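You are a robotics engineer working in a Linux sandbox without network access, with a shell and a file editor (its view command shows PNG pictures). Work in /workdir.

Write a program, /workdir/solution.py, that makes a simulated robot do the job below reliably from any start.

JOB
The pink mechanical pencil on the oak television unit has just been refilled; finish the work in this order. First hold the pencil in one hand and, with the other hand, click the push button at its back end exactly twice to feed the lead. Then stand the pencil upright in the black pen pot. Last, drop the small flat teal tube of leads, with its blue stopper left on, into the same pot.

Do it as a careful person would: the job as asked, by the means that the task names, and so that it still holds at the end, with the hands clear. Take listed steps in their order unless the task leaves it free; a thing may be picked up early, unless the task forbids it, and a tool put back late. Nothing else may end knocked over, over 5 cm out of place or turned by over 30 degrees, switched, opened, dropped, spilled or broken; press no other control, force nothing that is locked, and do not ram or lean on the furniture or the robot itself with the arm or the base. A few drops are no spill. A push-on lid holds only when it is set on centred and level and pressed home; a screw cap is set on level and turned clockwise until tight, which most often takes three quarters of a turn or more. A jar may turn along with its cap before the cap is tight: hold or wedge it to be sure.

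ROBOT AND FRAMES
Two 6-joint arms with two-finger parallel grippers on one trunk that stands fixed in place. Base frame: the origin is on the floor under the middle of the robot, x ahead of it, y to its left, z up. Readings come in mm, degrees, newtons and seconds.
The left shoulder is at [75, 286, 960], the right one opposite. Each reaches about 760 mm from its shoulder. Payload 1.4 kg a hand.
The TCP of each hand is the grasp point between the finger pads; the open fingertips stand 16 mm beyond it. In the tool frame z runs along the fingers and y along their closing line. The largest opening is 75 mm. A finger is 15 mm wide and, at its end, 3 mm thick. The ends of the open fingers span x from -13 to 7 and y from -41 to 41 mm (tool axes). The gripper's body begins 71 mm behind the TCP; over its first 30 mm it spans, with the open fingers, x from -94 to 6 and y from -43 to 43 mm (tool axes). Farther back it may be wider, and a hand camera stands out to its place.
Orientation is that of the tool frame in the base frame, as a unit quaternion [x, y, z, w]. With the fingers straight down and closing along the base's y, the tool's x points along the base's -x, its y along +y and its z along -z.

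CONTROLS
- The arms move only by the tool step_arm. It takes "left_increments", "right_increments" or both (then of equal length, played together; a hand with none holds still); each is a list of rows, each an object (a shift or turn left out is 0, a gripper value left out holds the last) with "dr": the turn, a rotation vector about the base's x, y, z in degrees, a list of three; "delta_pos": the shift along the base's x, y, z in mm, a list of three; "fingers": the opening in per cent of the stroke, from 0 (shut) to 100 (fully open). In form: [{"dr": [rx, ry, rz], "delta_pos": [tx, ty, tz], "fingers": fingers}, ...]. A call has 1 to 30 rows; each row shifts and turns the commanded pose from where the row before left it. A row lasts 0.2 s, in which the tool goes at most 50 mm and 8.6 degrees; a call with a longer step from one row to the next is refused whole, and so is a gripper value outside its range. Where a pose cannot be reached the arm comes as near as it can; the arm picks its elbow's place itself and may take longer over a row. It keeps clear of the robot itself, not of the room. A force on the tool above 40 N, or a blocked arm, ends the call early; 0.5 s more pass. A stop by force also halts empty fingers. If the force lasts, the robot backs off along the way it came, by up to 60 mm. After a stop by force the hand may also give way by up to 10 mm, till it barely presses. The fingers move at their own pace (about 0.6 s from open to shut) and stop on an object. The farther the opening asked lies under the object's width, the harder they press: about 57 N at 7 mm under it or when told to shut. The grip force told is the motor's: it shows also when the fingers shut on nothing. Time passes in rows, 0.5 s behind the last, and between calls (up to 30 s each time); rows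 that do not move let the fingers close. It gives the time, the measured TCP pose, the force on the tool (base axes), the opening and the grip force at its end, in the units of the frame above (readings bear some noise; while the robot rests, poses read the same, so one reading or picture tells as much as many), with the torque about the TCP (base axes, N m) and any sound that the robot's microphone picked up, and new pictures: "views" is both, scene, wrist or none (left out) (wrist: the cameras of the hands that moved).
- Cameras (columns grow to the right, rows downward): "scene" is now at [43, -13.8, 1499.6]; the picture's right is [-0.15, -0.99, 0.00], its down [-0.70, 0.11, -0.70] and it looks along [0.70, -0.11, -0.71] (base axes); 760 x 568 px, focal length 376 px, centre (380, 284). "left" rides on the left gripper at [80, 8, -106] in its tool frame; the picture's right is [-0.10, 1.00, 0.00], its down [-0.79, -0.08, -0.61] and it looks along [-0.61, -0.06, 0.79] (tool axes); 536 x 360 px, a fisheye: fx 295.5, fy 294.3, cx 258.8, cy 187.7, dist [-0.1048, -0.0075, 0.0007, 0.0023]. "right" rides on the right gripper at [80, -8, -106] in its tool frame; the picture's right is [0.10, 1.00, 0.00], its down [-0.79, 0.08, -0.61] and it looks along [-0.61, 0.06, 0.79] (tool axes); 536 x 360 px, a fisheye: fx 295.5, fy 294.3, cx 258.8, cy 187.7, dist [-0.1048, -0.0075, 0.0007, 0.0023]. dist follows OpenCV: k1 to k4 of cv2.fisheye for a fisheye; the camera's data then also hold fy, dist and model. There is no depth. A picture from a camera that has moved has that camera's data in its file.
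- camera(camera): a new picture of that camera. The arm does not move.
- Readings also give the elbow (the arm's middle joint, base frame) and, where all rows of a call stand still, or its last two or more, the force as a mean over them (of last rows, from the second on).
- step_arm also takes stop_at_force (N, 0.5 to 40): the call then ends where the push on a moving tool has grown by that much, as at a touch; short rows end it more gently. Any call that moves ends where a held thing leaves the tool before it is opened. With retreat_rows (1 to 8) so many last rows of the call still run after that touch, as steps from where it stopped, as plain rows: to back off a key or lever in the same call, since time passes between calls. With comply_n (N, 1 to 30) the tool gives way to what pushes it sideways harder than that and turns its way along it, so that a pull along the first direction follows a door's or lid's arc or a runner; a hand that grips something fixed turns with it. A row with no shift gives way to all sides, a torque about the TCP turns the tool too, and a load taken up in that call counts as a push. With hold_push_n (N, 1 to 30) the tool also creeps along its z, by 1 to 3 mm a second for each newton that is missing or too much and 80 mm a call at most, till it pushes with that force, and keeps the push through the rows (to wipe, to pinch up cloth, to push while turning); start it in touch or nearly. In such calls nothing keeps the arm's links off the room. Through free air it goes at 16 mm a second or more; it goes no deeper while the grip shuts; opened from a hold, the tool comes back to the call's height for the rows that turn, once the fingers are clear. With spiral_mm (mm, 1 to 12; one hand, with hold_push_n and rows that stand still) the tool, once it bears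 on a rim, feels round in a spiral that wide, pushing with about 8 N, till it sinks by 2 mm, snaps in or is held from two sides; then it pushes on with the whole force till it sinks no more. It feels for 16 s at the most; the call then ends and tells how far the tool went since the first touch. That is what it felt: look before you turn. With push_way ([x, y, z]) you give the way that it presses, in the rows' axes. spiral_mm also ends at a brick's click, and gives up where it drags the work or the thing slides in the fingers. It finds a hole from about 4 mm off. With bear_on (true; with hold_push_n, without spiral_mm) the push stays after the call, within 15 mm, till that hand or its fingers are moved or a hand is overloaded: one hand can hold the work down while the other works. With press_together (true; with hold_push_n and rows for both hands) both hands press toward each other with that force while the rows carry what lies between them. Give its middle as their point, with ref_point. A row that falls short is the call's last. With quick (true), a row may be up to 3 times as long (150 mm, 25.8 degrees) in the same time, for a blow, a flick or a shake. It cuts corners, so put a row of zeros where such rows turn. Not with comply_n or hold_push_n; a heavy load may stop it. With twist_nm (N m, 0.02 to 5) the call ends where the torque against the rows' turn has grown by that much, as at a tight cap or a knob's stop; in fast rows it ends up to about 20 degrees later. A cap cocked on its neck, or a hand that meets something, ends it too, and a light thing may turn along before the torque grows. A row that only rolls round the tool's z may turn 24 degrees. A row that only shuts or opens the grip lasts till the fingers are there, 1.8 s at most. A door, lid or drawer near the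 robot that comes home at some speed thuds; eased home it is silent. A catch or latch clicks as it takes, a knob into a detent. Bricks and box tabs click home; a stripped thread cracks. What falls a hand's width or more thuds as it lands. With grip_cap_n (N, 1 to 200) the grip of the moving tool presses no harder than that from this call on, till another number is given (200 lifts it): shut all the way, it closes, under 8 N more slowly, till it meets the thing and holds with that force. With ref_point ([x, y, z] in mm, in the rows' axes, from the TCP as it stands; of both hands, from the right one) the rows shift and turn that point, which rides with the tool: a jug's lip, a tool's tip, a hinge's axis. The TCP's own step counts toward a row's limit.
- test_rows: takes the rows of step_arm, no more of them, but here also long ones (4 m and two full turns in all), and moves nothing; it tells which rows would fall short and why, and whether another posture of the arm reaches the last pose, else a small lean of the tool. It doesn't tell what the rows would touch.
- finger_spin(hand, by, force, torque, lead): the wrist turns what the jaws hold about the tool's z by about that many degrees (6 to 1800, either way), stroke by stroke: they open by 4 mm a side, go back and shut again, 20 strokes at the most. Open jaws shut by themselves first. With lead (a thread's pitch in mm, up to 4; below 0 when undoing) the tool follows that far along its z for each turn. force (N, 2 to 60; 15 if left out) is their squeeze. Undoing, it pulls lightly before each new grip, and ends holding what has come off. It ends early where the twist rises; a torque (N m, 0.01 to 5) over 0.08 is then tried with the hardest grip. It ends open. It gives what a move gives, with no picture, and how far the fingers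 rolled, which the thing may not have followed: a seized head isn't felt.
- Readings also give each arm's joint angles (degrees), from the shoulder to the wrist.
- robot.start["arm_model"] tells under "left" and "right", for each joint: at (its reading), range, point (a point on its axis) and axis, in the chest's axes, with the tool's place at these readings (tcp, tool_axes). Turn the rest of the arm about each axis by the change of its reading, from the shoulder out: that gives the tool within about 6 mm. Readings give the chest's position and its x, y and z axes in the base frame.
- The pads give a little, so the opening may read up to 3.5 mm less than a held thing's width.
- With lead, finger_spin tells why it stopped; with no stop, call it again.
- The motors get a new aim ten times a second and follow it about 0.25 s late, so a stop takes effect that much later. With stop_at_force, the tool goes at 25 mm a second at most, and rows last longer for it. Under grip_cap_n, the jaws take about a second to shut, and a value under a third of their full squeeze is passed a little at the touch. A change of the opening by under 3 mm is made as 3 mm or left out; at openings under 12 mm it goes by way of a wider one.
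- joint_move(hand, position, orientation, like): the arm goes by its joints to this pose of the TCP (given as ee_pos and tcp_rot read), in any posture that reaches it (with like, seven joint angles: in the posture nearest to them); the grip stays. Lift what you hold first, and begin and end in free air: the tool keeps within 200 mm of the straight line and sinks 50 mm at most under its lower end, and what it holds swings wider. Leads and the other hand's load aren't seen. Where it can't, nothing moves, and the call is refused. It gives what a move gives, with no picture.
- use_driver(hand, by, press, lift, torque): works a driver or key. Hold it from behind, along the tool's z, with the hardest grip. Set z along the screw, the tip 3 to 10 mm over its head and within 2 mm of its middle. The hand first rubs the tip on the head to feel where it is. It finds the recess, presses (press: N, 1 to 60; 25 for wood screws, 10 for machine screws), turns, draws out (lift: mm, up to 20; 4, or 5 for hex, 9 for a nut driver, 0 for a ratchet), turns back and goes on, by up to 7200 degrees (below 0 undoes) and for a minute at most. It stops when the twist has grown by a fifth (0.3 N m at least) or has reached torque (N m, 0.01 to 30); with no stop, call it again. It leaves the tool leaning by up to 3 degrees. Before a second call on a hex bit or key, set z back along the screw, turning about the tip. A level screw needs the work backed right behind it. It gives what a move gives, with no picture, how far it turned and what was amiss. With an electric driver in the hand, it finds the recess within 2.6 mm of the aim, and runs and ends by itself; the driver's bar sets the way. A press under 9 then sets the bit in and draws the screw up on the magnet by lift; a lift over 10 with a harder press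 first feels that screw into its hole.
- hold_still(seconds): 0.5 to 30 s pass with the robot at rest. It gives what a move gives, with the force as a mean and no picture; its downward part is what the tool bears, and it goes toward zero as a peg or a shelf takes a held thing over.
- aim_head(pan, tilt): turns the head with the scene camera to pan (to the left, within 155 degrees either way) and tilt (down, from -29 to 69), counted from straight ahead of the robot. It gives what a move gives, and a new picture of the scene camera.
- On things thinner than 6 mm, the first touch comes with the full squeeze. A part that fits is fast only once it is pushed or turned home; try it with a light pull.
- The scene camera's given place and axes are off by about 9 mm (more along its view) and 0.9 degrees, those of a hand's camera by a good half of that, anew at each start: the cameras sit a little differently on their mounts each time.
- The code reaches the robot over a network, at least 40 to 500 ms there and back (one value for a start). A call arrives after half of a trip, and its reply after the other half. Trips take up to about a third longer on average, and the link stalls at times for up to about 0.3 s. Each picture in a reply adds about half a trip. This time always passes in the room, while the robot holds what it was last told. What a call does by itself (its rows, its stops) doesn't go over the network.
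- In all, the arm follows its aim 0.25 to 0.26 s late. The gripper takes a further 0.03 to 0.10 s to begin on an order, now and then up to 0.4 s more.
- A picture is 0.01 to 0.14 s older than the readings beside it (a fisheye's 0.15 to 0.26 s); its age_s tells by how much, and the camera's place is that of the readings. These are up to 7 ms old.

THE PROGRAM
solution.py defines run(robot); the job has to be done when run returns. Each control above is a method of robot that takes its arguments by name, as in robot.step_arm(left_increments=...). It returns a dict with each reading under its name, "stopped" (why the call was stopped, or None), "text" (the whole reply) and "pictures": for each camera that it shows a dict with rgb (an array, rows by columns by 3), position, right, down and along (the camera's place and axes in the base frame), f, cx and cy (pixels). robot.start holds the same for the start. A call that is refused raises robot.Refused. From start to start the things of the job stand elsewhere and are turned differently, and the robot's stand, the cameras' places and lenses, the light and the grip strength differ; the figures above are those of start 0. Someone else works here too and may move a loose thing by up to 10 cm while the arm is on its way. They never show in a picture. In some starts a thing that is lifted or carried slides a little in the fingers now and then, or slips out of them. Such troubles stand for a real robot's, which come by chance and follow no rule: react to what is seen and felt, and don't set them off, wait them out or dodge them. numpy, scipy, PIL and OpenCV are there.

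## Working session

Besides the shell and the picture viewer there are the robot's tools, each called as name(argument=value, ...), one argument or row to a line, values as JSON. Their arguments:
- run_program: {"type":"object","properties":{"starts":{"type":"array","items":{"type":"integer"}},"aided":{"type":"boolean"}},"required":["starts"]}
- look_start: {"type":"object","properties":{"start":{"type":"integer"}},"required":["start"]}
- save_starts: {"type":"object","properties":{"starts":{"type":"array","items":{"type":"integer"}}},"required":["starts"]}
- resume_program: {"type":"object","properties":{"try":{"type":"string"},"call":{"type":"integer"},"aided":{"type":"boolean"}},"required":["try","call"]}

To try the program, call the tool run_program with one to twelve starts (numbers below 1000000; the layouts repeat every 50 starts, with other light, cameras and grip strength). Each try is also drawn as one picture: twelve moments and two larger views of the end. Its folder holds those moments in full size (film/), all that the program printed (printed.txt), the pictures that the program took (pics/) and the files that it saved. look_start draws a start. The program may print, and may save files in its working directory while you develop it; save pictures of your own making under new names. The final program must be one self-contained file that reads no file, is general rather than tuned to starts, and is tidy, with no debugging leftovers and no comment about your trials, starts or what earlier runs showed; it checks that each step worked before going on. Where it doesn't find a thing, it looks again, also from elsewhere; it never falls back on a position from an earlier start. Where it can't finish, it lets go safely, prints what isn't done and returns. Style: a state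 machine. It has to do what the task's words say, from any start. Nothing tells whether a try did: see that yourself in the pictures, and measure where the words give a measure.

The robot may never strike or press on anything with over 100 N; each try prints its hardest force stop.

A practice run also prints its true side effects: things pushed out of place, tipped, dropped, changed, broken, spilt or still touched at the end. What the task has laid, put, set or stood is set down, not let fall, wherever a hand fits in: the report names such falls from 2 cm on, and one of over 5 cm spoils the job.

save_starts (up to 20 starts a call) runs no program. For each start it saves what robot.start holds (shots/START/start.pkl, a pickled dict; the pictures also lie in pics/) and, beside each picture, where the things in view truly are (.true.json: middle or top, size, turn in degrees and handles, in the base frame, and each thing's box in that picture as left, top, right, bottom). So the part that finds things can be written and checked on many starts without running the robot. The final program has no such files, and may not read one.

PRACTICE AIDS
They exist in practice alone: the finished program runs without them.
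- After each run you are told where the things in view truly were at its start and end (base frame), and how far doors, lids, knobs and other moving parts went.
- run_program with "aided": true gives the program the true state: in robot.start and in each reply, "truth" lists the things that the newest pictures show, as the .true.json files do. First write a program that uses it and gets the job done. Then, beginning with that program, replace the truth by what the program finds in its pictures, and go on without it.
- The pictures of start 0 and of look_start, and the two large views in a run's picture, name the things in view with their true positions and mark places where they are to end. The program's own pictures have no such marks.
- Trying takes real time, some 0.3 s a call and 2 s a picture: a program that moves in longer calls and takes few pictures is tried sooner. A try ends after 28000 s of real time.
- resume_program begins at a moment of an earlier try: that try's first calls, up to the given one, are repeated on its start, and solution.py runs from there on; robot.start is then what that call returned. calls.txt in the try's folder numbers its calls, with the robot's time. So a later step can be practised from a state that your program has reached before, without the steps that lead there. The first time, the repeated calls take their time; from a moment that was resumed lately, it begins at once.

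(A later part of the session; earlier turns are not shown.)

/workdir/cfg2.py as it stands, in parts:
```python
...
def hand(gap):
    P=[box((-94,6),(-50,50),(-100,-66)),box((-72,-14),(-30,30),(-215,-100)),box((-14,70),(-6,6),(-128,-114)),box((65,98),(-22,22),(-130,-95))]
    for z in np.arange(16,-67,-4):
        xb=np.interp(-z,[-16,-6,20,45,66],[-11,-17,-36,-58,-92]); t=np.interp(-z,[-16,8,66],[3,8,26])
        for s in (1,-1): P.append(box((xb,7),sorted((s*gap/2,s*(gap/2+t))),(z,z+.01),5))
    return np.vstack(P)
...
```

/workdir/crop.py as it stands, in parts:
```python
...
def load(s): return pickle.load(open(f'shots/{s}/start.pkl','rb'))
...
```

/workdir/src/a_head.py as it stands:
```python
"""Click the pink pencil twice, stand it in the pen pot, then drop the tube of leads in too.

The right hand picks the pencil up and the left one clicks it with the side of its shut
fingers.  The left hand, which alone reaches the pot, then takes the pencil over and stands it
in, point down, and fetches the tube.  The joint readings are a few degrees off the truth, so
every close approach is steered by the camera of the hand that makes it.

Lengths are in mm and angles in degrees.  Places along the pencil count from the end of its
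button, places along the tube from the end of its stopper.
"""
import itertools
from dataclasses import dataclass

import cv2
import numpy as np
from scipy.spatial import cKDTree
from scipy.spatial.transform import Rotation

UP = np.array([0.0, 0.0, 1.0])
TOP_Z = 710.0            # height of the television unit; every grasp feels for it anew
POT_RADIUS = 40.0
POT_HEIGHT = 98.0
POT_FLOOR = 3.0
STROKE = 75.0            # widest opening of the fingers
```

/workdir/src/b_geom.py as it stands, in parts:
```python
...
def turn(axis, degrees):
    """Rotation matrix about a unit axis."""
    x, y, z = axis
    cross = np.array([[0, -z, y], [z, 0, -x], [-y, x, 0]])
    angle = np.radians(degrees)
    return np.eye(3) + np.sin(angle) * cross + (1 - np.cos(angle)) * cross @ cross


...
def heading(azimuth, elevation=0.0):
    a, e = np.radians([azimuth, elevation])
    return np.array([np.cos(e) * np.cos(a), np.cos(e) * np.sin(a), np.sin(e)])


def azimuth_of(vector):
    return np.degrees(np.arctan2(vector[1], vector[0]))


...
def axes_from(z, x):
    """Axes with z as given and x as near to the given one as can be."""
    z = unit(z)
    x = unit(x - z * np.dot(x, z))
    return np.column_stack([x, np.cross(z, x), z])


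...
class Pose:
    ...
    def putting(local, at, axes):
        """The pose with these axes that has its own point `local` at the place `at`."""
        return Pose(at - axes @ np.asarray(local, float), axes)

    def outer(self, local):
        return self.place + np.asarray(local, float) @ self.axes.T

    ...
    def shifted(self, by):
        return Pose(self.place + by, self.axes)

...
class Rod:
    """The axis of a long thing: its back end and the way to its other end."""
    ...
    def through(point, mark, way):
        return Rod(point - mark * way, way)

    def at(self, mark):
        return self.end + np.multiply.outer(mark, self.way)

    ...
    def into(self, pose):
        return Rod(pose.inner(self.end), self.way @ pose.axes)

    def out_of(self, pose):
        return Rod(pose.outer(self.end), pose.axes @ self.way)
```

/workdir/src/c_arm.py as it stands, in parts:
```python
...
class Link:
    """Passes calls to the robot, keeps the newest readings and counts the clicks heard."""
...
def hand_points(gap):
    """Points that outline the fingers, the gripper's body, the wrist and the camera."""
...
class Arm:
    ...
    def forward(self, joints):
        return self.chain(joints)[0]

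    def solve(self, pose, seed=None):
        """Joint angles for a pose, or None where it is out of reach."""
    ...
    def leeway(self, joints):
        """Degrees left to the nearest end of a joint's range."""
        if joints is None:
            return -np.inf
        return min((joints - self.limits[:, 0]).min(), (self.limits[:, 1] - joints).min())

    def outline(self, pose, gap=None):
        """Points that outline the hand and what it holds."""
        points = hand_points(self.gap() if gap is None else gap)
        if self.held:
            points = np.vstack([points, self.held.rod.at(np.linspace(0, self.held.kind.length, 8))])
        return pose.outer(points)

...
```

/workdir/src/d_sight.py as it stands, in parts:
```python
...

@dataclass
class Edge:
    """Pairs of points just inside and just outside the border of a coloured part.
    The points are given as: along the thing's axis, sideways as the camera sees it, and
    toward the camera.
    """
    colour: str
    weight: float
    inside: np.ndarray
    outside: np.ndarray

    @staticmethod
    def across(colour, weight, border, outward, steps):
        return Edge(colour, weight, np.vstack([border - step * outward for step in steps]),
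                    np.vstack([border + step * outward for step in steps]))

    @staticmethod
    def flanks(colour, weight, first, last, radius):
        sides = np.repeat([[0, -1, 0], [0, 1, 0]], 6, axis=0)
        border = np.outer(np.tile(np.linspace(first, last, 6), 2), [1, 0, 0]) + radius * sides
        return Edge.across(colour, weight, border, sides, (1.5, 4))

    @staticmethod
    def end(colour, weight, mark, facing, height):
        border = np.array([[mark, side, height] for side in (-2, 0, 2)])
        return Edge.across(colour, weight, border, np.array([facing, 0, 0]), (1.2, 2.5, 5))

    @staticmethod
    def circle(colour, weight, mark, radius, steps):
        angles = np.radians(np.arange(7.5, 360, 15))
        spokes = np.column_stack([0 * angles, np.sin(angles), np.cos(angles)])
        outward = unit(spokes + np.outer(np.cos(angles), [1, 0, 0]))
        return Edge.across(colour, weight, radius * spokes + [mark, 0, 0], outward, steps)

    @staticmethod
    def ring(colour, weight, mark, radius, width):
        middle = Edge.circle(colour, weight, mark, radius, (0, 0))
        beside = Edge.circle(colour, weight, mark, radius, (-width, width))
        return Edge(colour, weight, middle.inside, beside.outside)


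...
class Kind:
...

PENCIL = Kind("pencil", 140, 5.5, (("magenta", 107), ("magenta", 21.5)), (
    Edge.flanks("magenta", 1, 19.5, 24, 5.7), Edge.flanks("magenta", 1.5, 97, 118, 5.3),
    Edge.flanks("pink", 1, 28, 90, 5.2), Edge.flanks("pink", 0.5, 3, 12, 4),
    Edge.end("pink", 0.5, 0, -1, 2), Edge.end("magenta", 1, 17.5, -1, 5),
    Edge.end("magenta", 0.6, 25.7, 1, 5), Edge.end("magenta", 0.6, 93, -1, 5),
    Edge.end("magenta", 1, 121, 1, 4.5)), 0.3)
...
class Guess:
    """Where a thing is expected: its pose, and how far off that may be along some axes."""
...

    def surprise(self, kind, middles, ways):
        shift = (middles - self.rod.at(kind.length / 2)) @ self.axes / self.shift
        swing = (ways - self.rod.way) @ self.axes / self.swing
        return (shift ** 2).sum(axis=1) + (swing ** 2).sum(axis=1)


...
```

View /workdir/v/a.png

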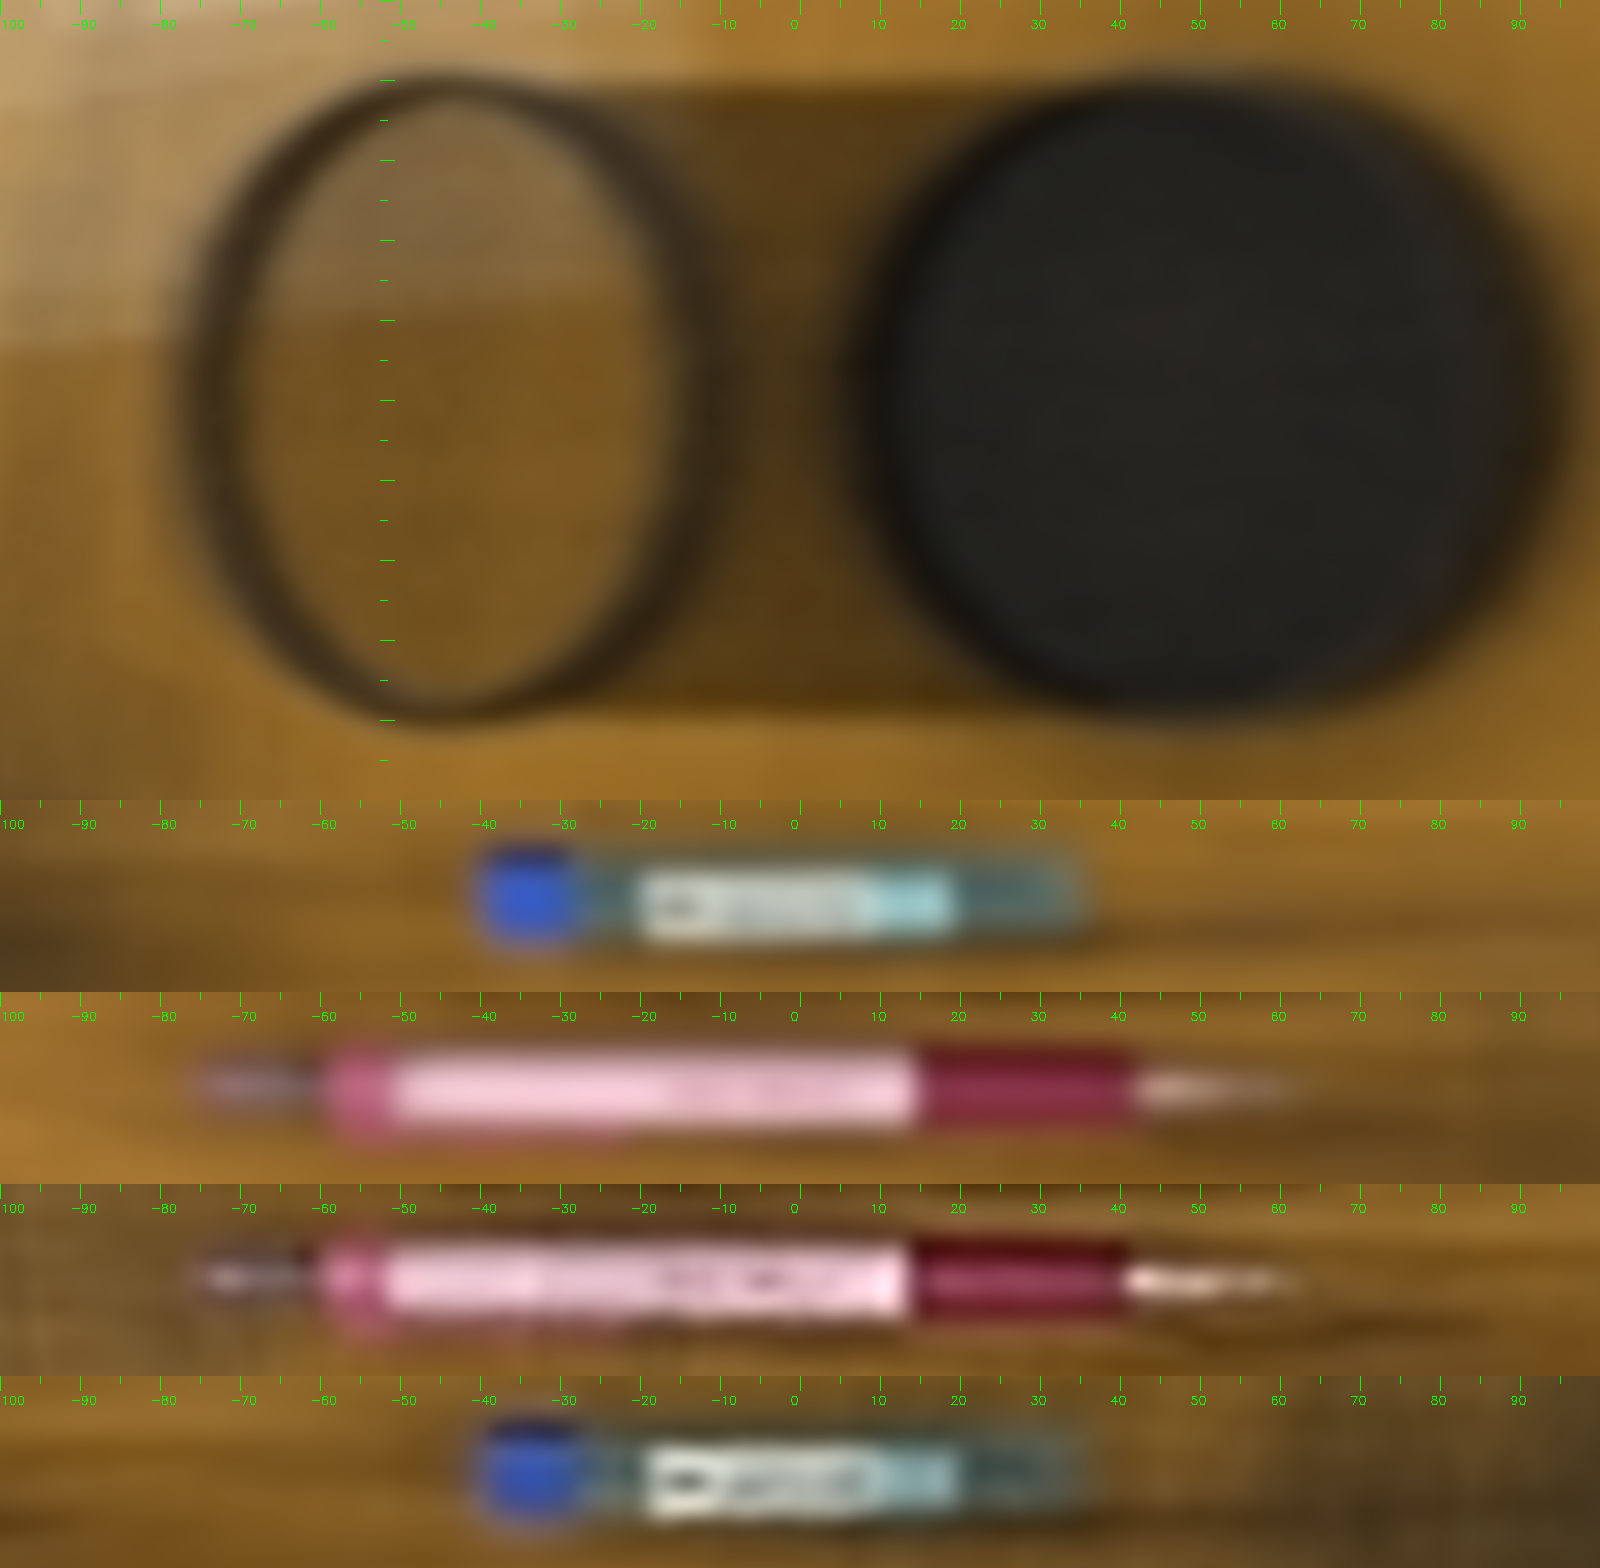

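```bash
cd /workdir && python3 - <<'E'
s=open('src/d_sight.py').read()
a=s.index('PENCIL = Kind('); b=s.index('@dataclass\nclass Guess')
s=s[:a]+'''PENCIL = Kind("pencil", 139, 5.5, (("magenta", 104), ("magenta", 21)), (
    Edge.flanks("magenta", 1, 19, 23.5, 5.4), Edge.flanks("magenta", 1.5, 94, 115, 5.0),
    Edge.flanks("pink", 1, 28, 88, 4.8), Edge.flanks("pink", 0.5, 3, 12, 3.6),
    Edge.end("pink", 0.5, 0.5, -1, 2), Edge.end("magenta", 1, 17.3, -1, 5),
    Edge.end("magenta", 0.6, 25, 1, 5), Edge.end("magenta", 0.6, 90.8, -1, 5),
    Edge.end("magenta", 1, 117.5, 1, 4.5)), 0.27)
TUBE = Kind("tube of leads", 75, 3, (("blue", 6),), (
    Edge.flanks("blue", 1, 2.5, 9.5, 5.7), Edge.flanks("teal", 1.5, 14, 72, 5.7),
    Edge.end("blue", 1, 0.5, -1, 2), Edge.end("blue", 0.5, 11.5, 1, 3),
    Edge.end("teal", 1, 74.5, 1, 2)), 0.27)
POT = Kind("pen pot", POT_HEIGHT, POT_RADIUS, (("black", POT_HEIGHT),), (
    Edge.ring("dark", 1.5, 3.5, 38.7, 5.5), Edge.circle("black", 1, 95, 38.7, (2, 6)),
    Edge.flanks("dark", 0.5, 20, 70, 39)), 0.25)


'''+s[b:]
a=s.index('    @staticmethod\n    def lying'); b=s.index('    def surprise')
s=s[:a]+'''    @staticmethod
    def lying(error):
        """Anywhere on the top, whose height the camera knows to within `error`."""
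        return Guess(Rod(np.array([480, 0, TOP_Z + 4]), np.zeros(3)),
                     (500, 600, error), (1e3, 1e3, error / 200), np.eye(3))

    @staticmethod
    def standing(error):
        return Guess(Rod(np.array([550, 200, TOP_Z + POT_HEIGHT]), -UP),
                     (400, 500, error), (error / 200,) * 3, np.eye(3))

    @staticmethod
    def near(rod, shift, swing):
        return Guess(rod, (shift,) * 3, (swing,) * 3, np.eye(3))

    @staticmethod
    def gripped(rod, tool):
        """In the plane between the fingers, where it may have slid or swivelled."""
        return Guess(rod.out_of(tool), (14, 5, 10), (0.2, 0.06, 0.2), tool.axes)

'''+s[b:]
open('src/d_sight.py','w').write(s)
s=open('src/a_head.py').read().replace('import itertools\nfrom dataclasses import dataclass\n','import itertools\nfrom dataclasses import dataclass\n')
open('src/a_head.py','w').write(s)
s=open('src/b_geom.py').read()
s=s.replace('''@dataclass
class Pose:''','''def aligning(own_way, way, fingers):
    """Tool axes that turn the tool's `own_way` into `way`, with z as near to `fingers` as can be."""
    return axes_from(way, fingers) @ axes_from(own_way, UP).T


@dataclass
class Pose:''')
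open('src/b_geom.py','w').write(s)
E
cat > src/e_plan.py <<'E'


# ---------------------------------------------------------------------------------- planning

@dataclass
class Held:
    kind: Kind
    rod: Rod                # in the tool frame


@dataclass
class Grasp:
    """A way to take a thing off the top, with the hand turned and leaning by these angles."""
    kind: Kind
    mark: float             # where along the thing the fingers shut
    facing: int             # 1 where the hand's camera is over the thing's far end, else -1
    yaw: float
    tilt: float
    roll: float

    def pose(self, rod):
        way = heading(azimuth_of(self.facing * rod.way) + self.yaw)
        axes = aligning(heading(0) * np.cos(np.radians(self.tilt)) + UP * np.sin(np.radians(self.tilt)),
                        way, turn(way, self.roll) @ -UP)
        pose = Pose.putting([-2, 0, 13], rod.at(self.mark), axes)
        lowest = pose.outer(hand_points(GRASP_OPENING))[:, 2].min()
        return pose.shifted(UP * (rod.at(self.mark)[2] - self.kind.radius - lowest))


def grasps(kind, any_way_round=False):
    """The grasps that serve the job, or also those that only move the thing, the best first."""
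    if kind is PENCIL:
        holds = [(72, -1), (72, 1)] if any_way_round else [(72, -1)]
        tilts, best_tilt = (0, -10, 10, -20, 20), 0
    else:
        holds = [(24, 1), (57, -1)]
        tilts, best_tilt = (-10, 0, 10, 20, 28), 10
    options = itertools.product(holds, (0, -12, 12, -24, 24), tilts, (0, -5, 5, -10, 10))
    found = [Grasp(kind, *hold, *angles) for hold, *angles in options]
    return sorted(found, key=lambda g: (g.yaw / 18) ** 2 + ((g.tilt - best_tilt) / 16) ** 2
                  + (g.roll / 6) ** 2)


def raised(joints, degrees):
    """The same posture with the shoulder drawn back, which lifts the hand."""
    return joints - [0, degrees, 0, 0, 0, 0]


class Room:
    """What is known of the things on the unit, and plans that keep clear of them."""

    def __init__(self, arms):
        self.arms = arms
        self.pot = None
        self.lying = {}         # kind: axis of the things that lie on the top
        self.potted = {}        # kind: axis, where it was made out, of the things in the pot

    def pot_clearance(self, points):
        """Distance from the pot and from all the space that a pencil in it may lean into."""
        off_axis = np.linalg.norm(points[:, :2] - self.pot.end[:2], axis=1) - POT_RADIUS
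        height = points[:, 2] - TOP_Z - POT_HEIGHT
        if PENCIL in self.potted:
            off_axis, height = off_axis - 20 * (height > -10), height - 35
        return np.hypot(np.maximum(off_axis, 0), np.maximum(height, 0)).min()

    def clearance(self, arm, pose, others):
        points = arm.outline(pose)
        room = min(points[:, 2].min() - TOP_Z, others.query(points)[0].min())
        return room if self.pot is None else min(room, self.pot_clearance(points))

    def route(self, arm, goal):
        """Postures by way of which the arm gets to the goal with the most room to spare."""
        other = next(each for each in self.arms if each is not arm)
        others, start = cKDTree(other.outline(other.pose())), arm.joints()

        def room(joints):
            return self.clearance(arm, arm.forward(joints), others)

        def tightest(stops):
            legs = zip([start, *stops], stops)
            return min(room(a + share * (b - a)) - needed for a, b in legs
                       for share in np.linspace(0, 1, 13))

        needed = min(45, room(start) - 3, room(goal) - 3)
        routes = [[goal]]
        for lift in (10, 20, 30):
            up, over = raised(start, lift), raised(goal, lift)
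            routes += [[over, goal], [up, goal], [up, over, goal]]
        routes = [stops for stops in routes if all(arm.leeway(stop) > 3 for stop in stops[:-1])]
        return max(routes, key=lambda stops: min(tightest(stops), 0))

    def overlook(self, arm, pose):
        """The posture from which the hand's camera sees all of a thing that is to be grasped."""
        joints = arm.solve(pose.shifted(15 * UP + 20 * pose.axes[:, 0]))
        return None if joints is None else raised(joints, 7)

    def find_grasp(self, arm, rod, options):
        for grasp in options:
            pose = grasp.pose(rod)
            if self.pot_clearance(pose.outer(hand_points(GRASP_OPENING))) < 22:
                continue
            if arm.leeway(arm.solve(pose.shifted(25 * UP))) < 10:
                continue
            overlook = self.overlook(arm, pose)
            if arm.leeway(overlook) > 6 and self.pot_clearance(arm.outline(arm.forward(overlook))) > 22:
                return grasp
        return None
E
cat >> src/a_head.py <<'E'
GRASP_OPENING = 28.0
E
cat > off.py <<'E'
import pickle,time,sys,json
exec(''.join(open(f'/workdir/src/{n}.py').read() for n in ('a_head','b_geom','c_arm','d_sight','e_plan')))
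np.set_printoptions(precision=1,suppress=True,linewidth=200)
class Rb:
    Refused=KeyError
    def __init__(s,n): s.start=pickle.load(open(f'/workdir/shots/{n}/start.pkl','rb'))
def truth(s):
    T={}
    for c in ('scene','left','right'):
        for t in json.load(open(f'/workdir/shots/{s}/pics/000_{c}.true.json'))['things']: T[t['name']]=np.array(t['centre'],float)
    return T
def setup(s):
    link=Link(Rb(s)); L,R=Arm(link,'left'),Arm(link,'right'); room=Room((L,R)); T=truth(s)
    room.pot=Rod(T['pen pot']+49*UP,-UP)
    return L,R,room,T
E
cat > t5.py <<'E'
from off import *
for s in range(0,50):
    L,R,room,T=setup(s); t=time.time()
    pen=Rod.through(T['mechanical pencil'],78,heading(90)); tube=Rod.through(T['lead tube'],39.5,heading(90))
    g=room.find_grasp(R,pen,grasps(PENCIL)); room.potted[PENCIL]=None; h=room.find_grasp(L,tube,grasps(TUBE))
    f=lambda g:None if g is None else (g.facing,g.yaw,g.tilt,g.roll)
    print(s,T['mechanical pencil'][:2],f(g),T['lead tube'][:2],T['pen pot'][:2],f(h),round(time.time()-t,1))
E
OMP_NUM_THREADS=1 python3 t5.py
```

```text
0 [ 500. -161.] (-1, 0, 0, 0) [500.  14.] [614. 230.] (-1, -12, 10, 0) 0.0
1 [ 450. -111.] (-1, 0, 0, 0) [450.  64.] [584. 273.] (1, 0, 10, 0) 0.0
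2 [ 500. -111.] (-1, 0, 0, 0) [500.  64.] [576. 231.] (1, 0, 0, 0) 0.0
3 [ 500. -111.] (-1, 0, 0, 0) [500.  64.] [602. 270.] (1, 0, 0, 0) 0.0
4 [550. -61.] (-1, 0, -10, 5) [550. 114.] [682. 286.] (-1, 0, 10, 0) 0.1
5 [ 500. -111.] (-1, 0, 0, 0) [500.  65.] [563. 200.] (1, -12, 10, -5) 0.1
6 [ 550. -111.] (-1, 0, -10, 0) [550.  64.] [637. 151.] (1, -24, 20, -10) 0.4
7 [ 500. -111.] (-1, 0, 0, 0) [500.  64.] [594. 281.] (1, 0, 0, 0) 0.0
8 [ 550. -111.] (-1, 0, -10, 0) [550.  64.] [639. 108.] None 0.2
9 [ 500. -111.] (-1, 0, 0, 0) [500.  64.] [601. 265.] (1, 0, 0, 0) 0.0
10 [500. -61.] (-1, 0, 0, 0) [500. 114.] [560. 256.] (1, 0, 10, 0) 0.0
11 [ 500. -161.] (-1, 0, 0, 0) [500.  14.] [638. 212.] (-1, -12, 10, 0) 0.0
12 [500. -61.] (-1, 0, 0, 0) [500. 114.] [604. 278.] (1, 0, 10, 0) 0.0
13 [450. -61.] (-1, 0, 0, 0) [450. 114.] [513. 303.] (1, 0, 10, 0) 0.0
14 [ 500. -111.] (-1, 0, 0, 0) [500.  64.] [595. 171.] (1, 0, 0, -5) 0.1
15 [ 450. -111.] (-1, 0, 0, 0) [450.  64.] [570. 195.] (1, 0, 10, 0) 0.0
16 [ 500. -111.] (-1, 0, 0, 0) [500.  64.] [624. 244.] (1, 0, 0, 0) 0.0
17 [ 550. -161.] (-1, 0, 0, 0) [550.  14.] [601. 105.] None 0.3
18 [ 500. -111.] (-1, 0, 0, 0) [500.  64.] [573. 266.] (1, 0, 0, 0) 0.0
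19 [550. -61.] (-1, 0, -10, 5) [550. 115.] [645. 209.] (1, 0, 0, -5) 0.1
20 [550. -61.] (-1, 0, -10, 5) [550. 114.] [682. 339.] (-1, 0, 10, 0) 0.1
21 [ 500. -161.] (-1, 0, 0, 0) [500.  14.] [619. 160.] (1, -12, 0, -5) 0.2
22 [500. -61.] (-1, 0, 0, 0) [500. 114.] [657. 284.] (1, 0, 10, 0) 0.0
23 [ 550. -111.] (-1, 0, -10, 0) [550.  64.] [651. 250.] (-1, 0, 20, 0) 0.0
24 [ 500. -111.] (-1, 0, 0, 0) [500.  64.] [585. 112.] None 0.2
25 [ 500. -111.] (-1, 0, 0, 0) [500.  64.] [578. 215.] (1, 0, 0, 0) 0.0
26 [ 500. -111.] (-1, 0, 0, 0) [500.  64.] [625. 171.] (1, 0, 0, 0) 0.0
27 [450. -61.] (-1, 0, 0, 0) [450. 114.] [493. 247.] (1, 0, 20, 0) 0.0
28 [500. -61.] (-1, 0, 0, 0) [500. 114.] [633. 241.] (1, 0, 10, 0) 0.0
29 [ 500. -111.] (-1, 0, 0, 0) [500.  64.] [558. 205.] (1, -12, 10, -5) 0.1
30 [500. -61.] (-1, 0, 0, 0) [500. 115.] [528. 231.] (1, -12, 28, -5) 0.1
31 [ 550. -161.] (-1, 0, 0, 0) [550.  14.] [619. 155.] None 0.7
32 [ 450. -111.] (-1, 0, 0, 0) [450.  64.] [606. 157.] (1, 0, 10, 0) 0.0
33 [ 550. -111.] (-1, 0, -10, 0) [550.  64.] [659. 100.] None 0.4
34 [ 550. -161.] (-1, 0, 0, 0) [550.  14.] [685. 235.] (-1, -12, 10, 5) 0.2
35 [500. -61.] (-1, 0, 0, 0) [500. 114.] [596. 160.] None 0.2
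36 [ 450. -161.] (-1, 0, 0, 0) [450.  14.] [512. 204.] (1, 0, 0, 0) 0.0
37 [450. -61.] (-1, 0, 0, 0) [450. 114.] [477. 275.] (1, 0, 10, 0) 0.0
38 [ 450. -111.] (-1, 0, 0, 0) [450.  64.] [547. 177.] (1, 0, 10, 0) 0.0
39 [550. -61.] (-1, 0, -10, 5) [550. 115.] [619. 314.] (-1, 0, 0, 0) 0.1
40 [ 550. -111.] (-1, 0, -10, 0) [550.  64.] [703. 214.] (-1, 0, 10, 0) 0.0
41 [ 500. -111.] (-1, 0, 0, 0) [500.  64.] [519. 189.] (1, -12, 20, -10) 0.2
42 [ 450. -111.] (-1, 0, 0, 0) [450.  64.] [577. 178.] (1, 0, 10, 0) 0.0
43 [ 500. -161.] (-1, 0, 0, 0) [500.  14.] [582. 191.] (1, -12, 0, -5) 0.1
44 [550. -61.] (-1, 0, -10, 5) [550. 114.] [592. 266.] (1, -12, 10, -5) 0.2
45 [ 550. -161.] (-1, 0, 0, 0) [550.  14.] [675. 215.] (-1, -12, 10, 5) 0.2
46 [ 500. -111.] (-1, 0, 0, 0) [500.  64.] [580. 166.] (1, 12, 0, -5) 0.1
47 [ 550. -161.] (-1, 0, 0, 0) [550.  14.] [640. 236.] (-1, -12, 10, 5) 0.2
48 [ 500. -111.] (-1, 0, 0, 0) [500.  64.] [647. 171.] (1, 0, 0, 0) 0.0
49 [ 500. -111.] (-1, 0, 0, 0) [500.  64.] [518. 244.] (1, 0, 0, 0) 0.0
```

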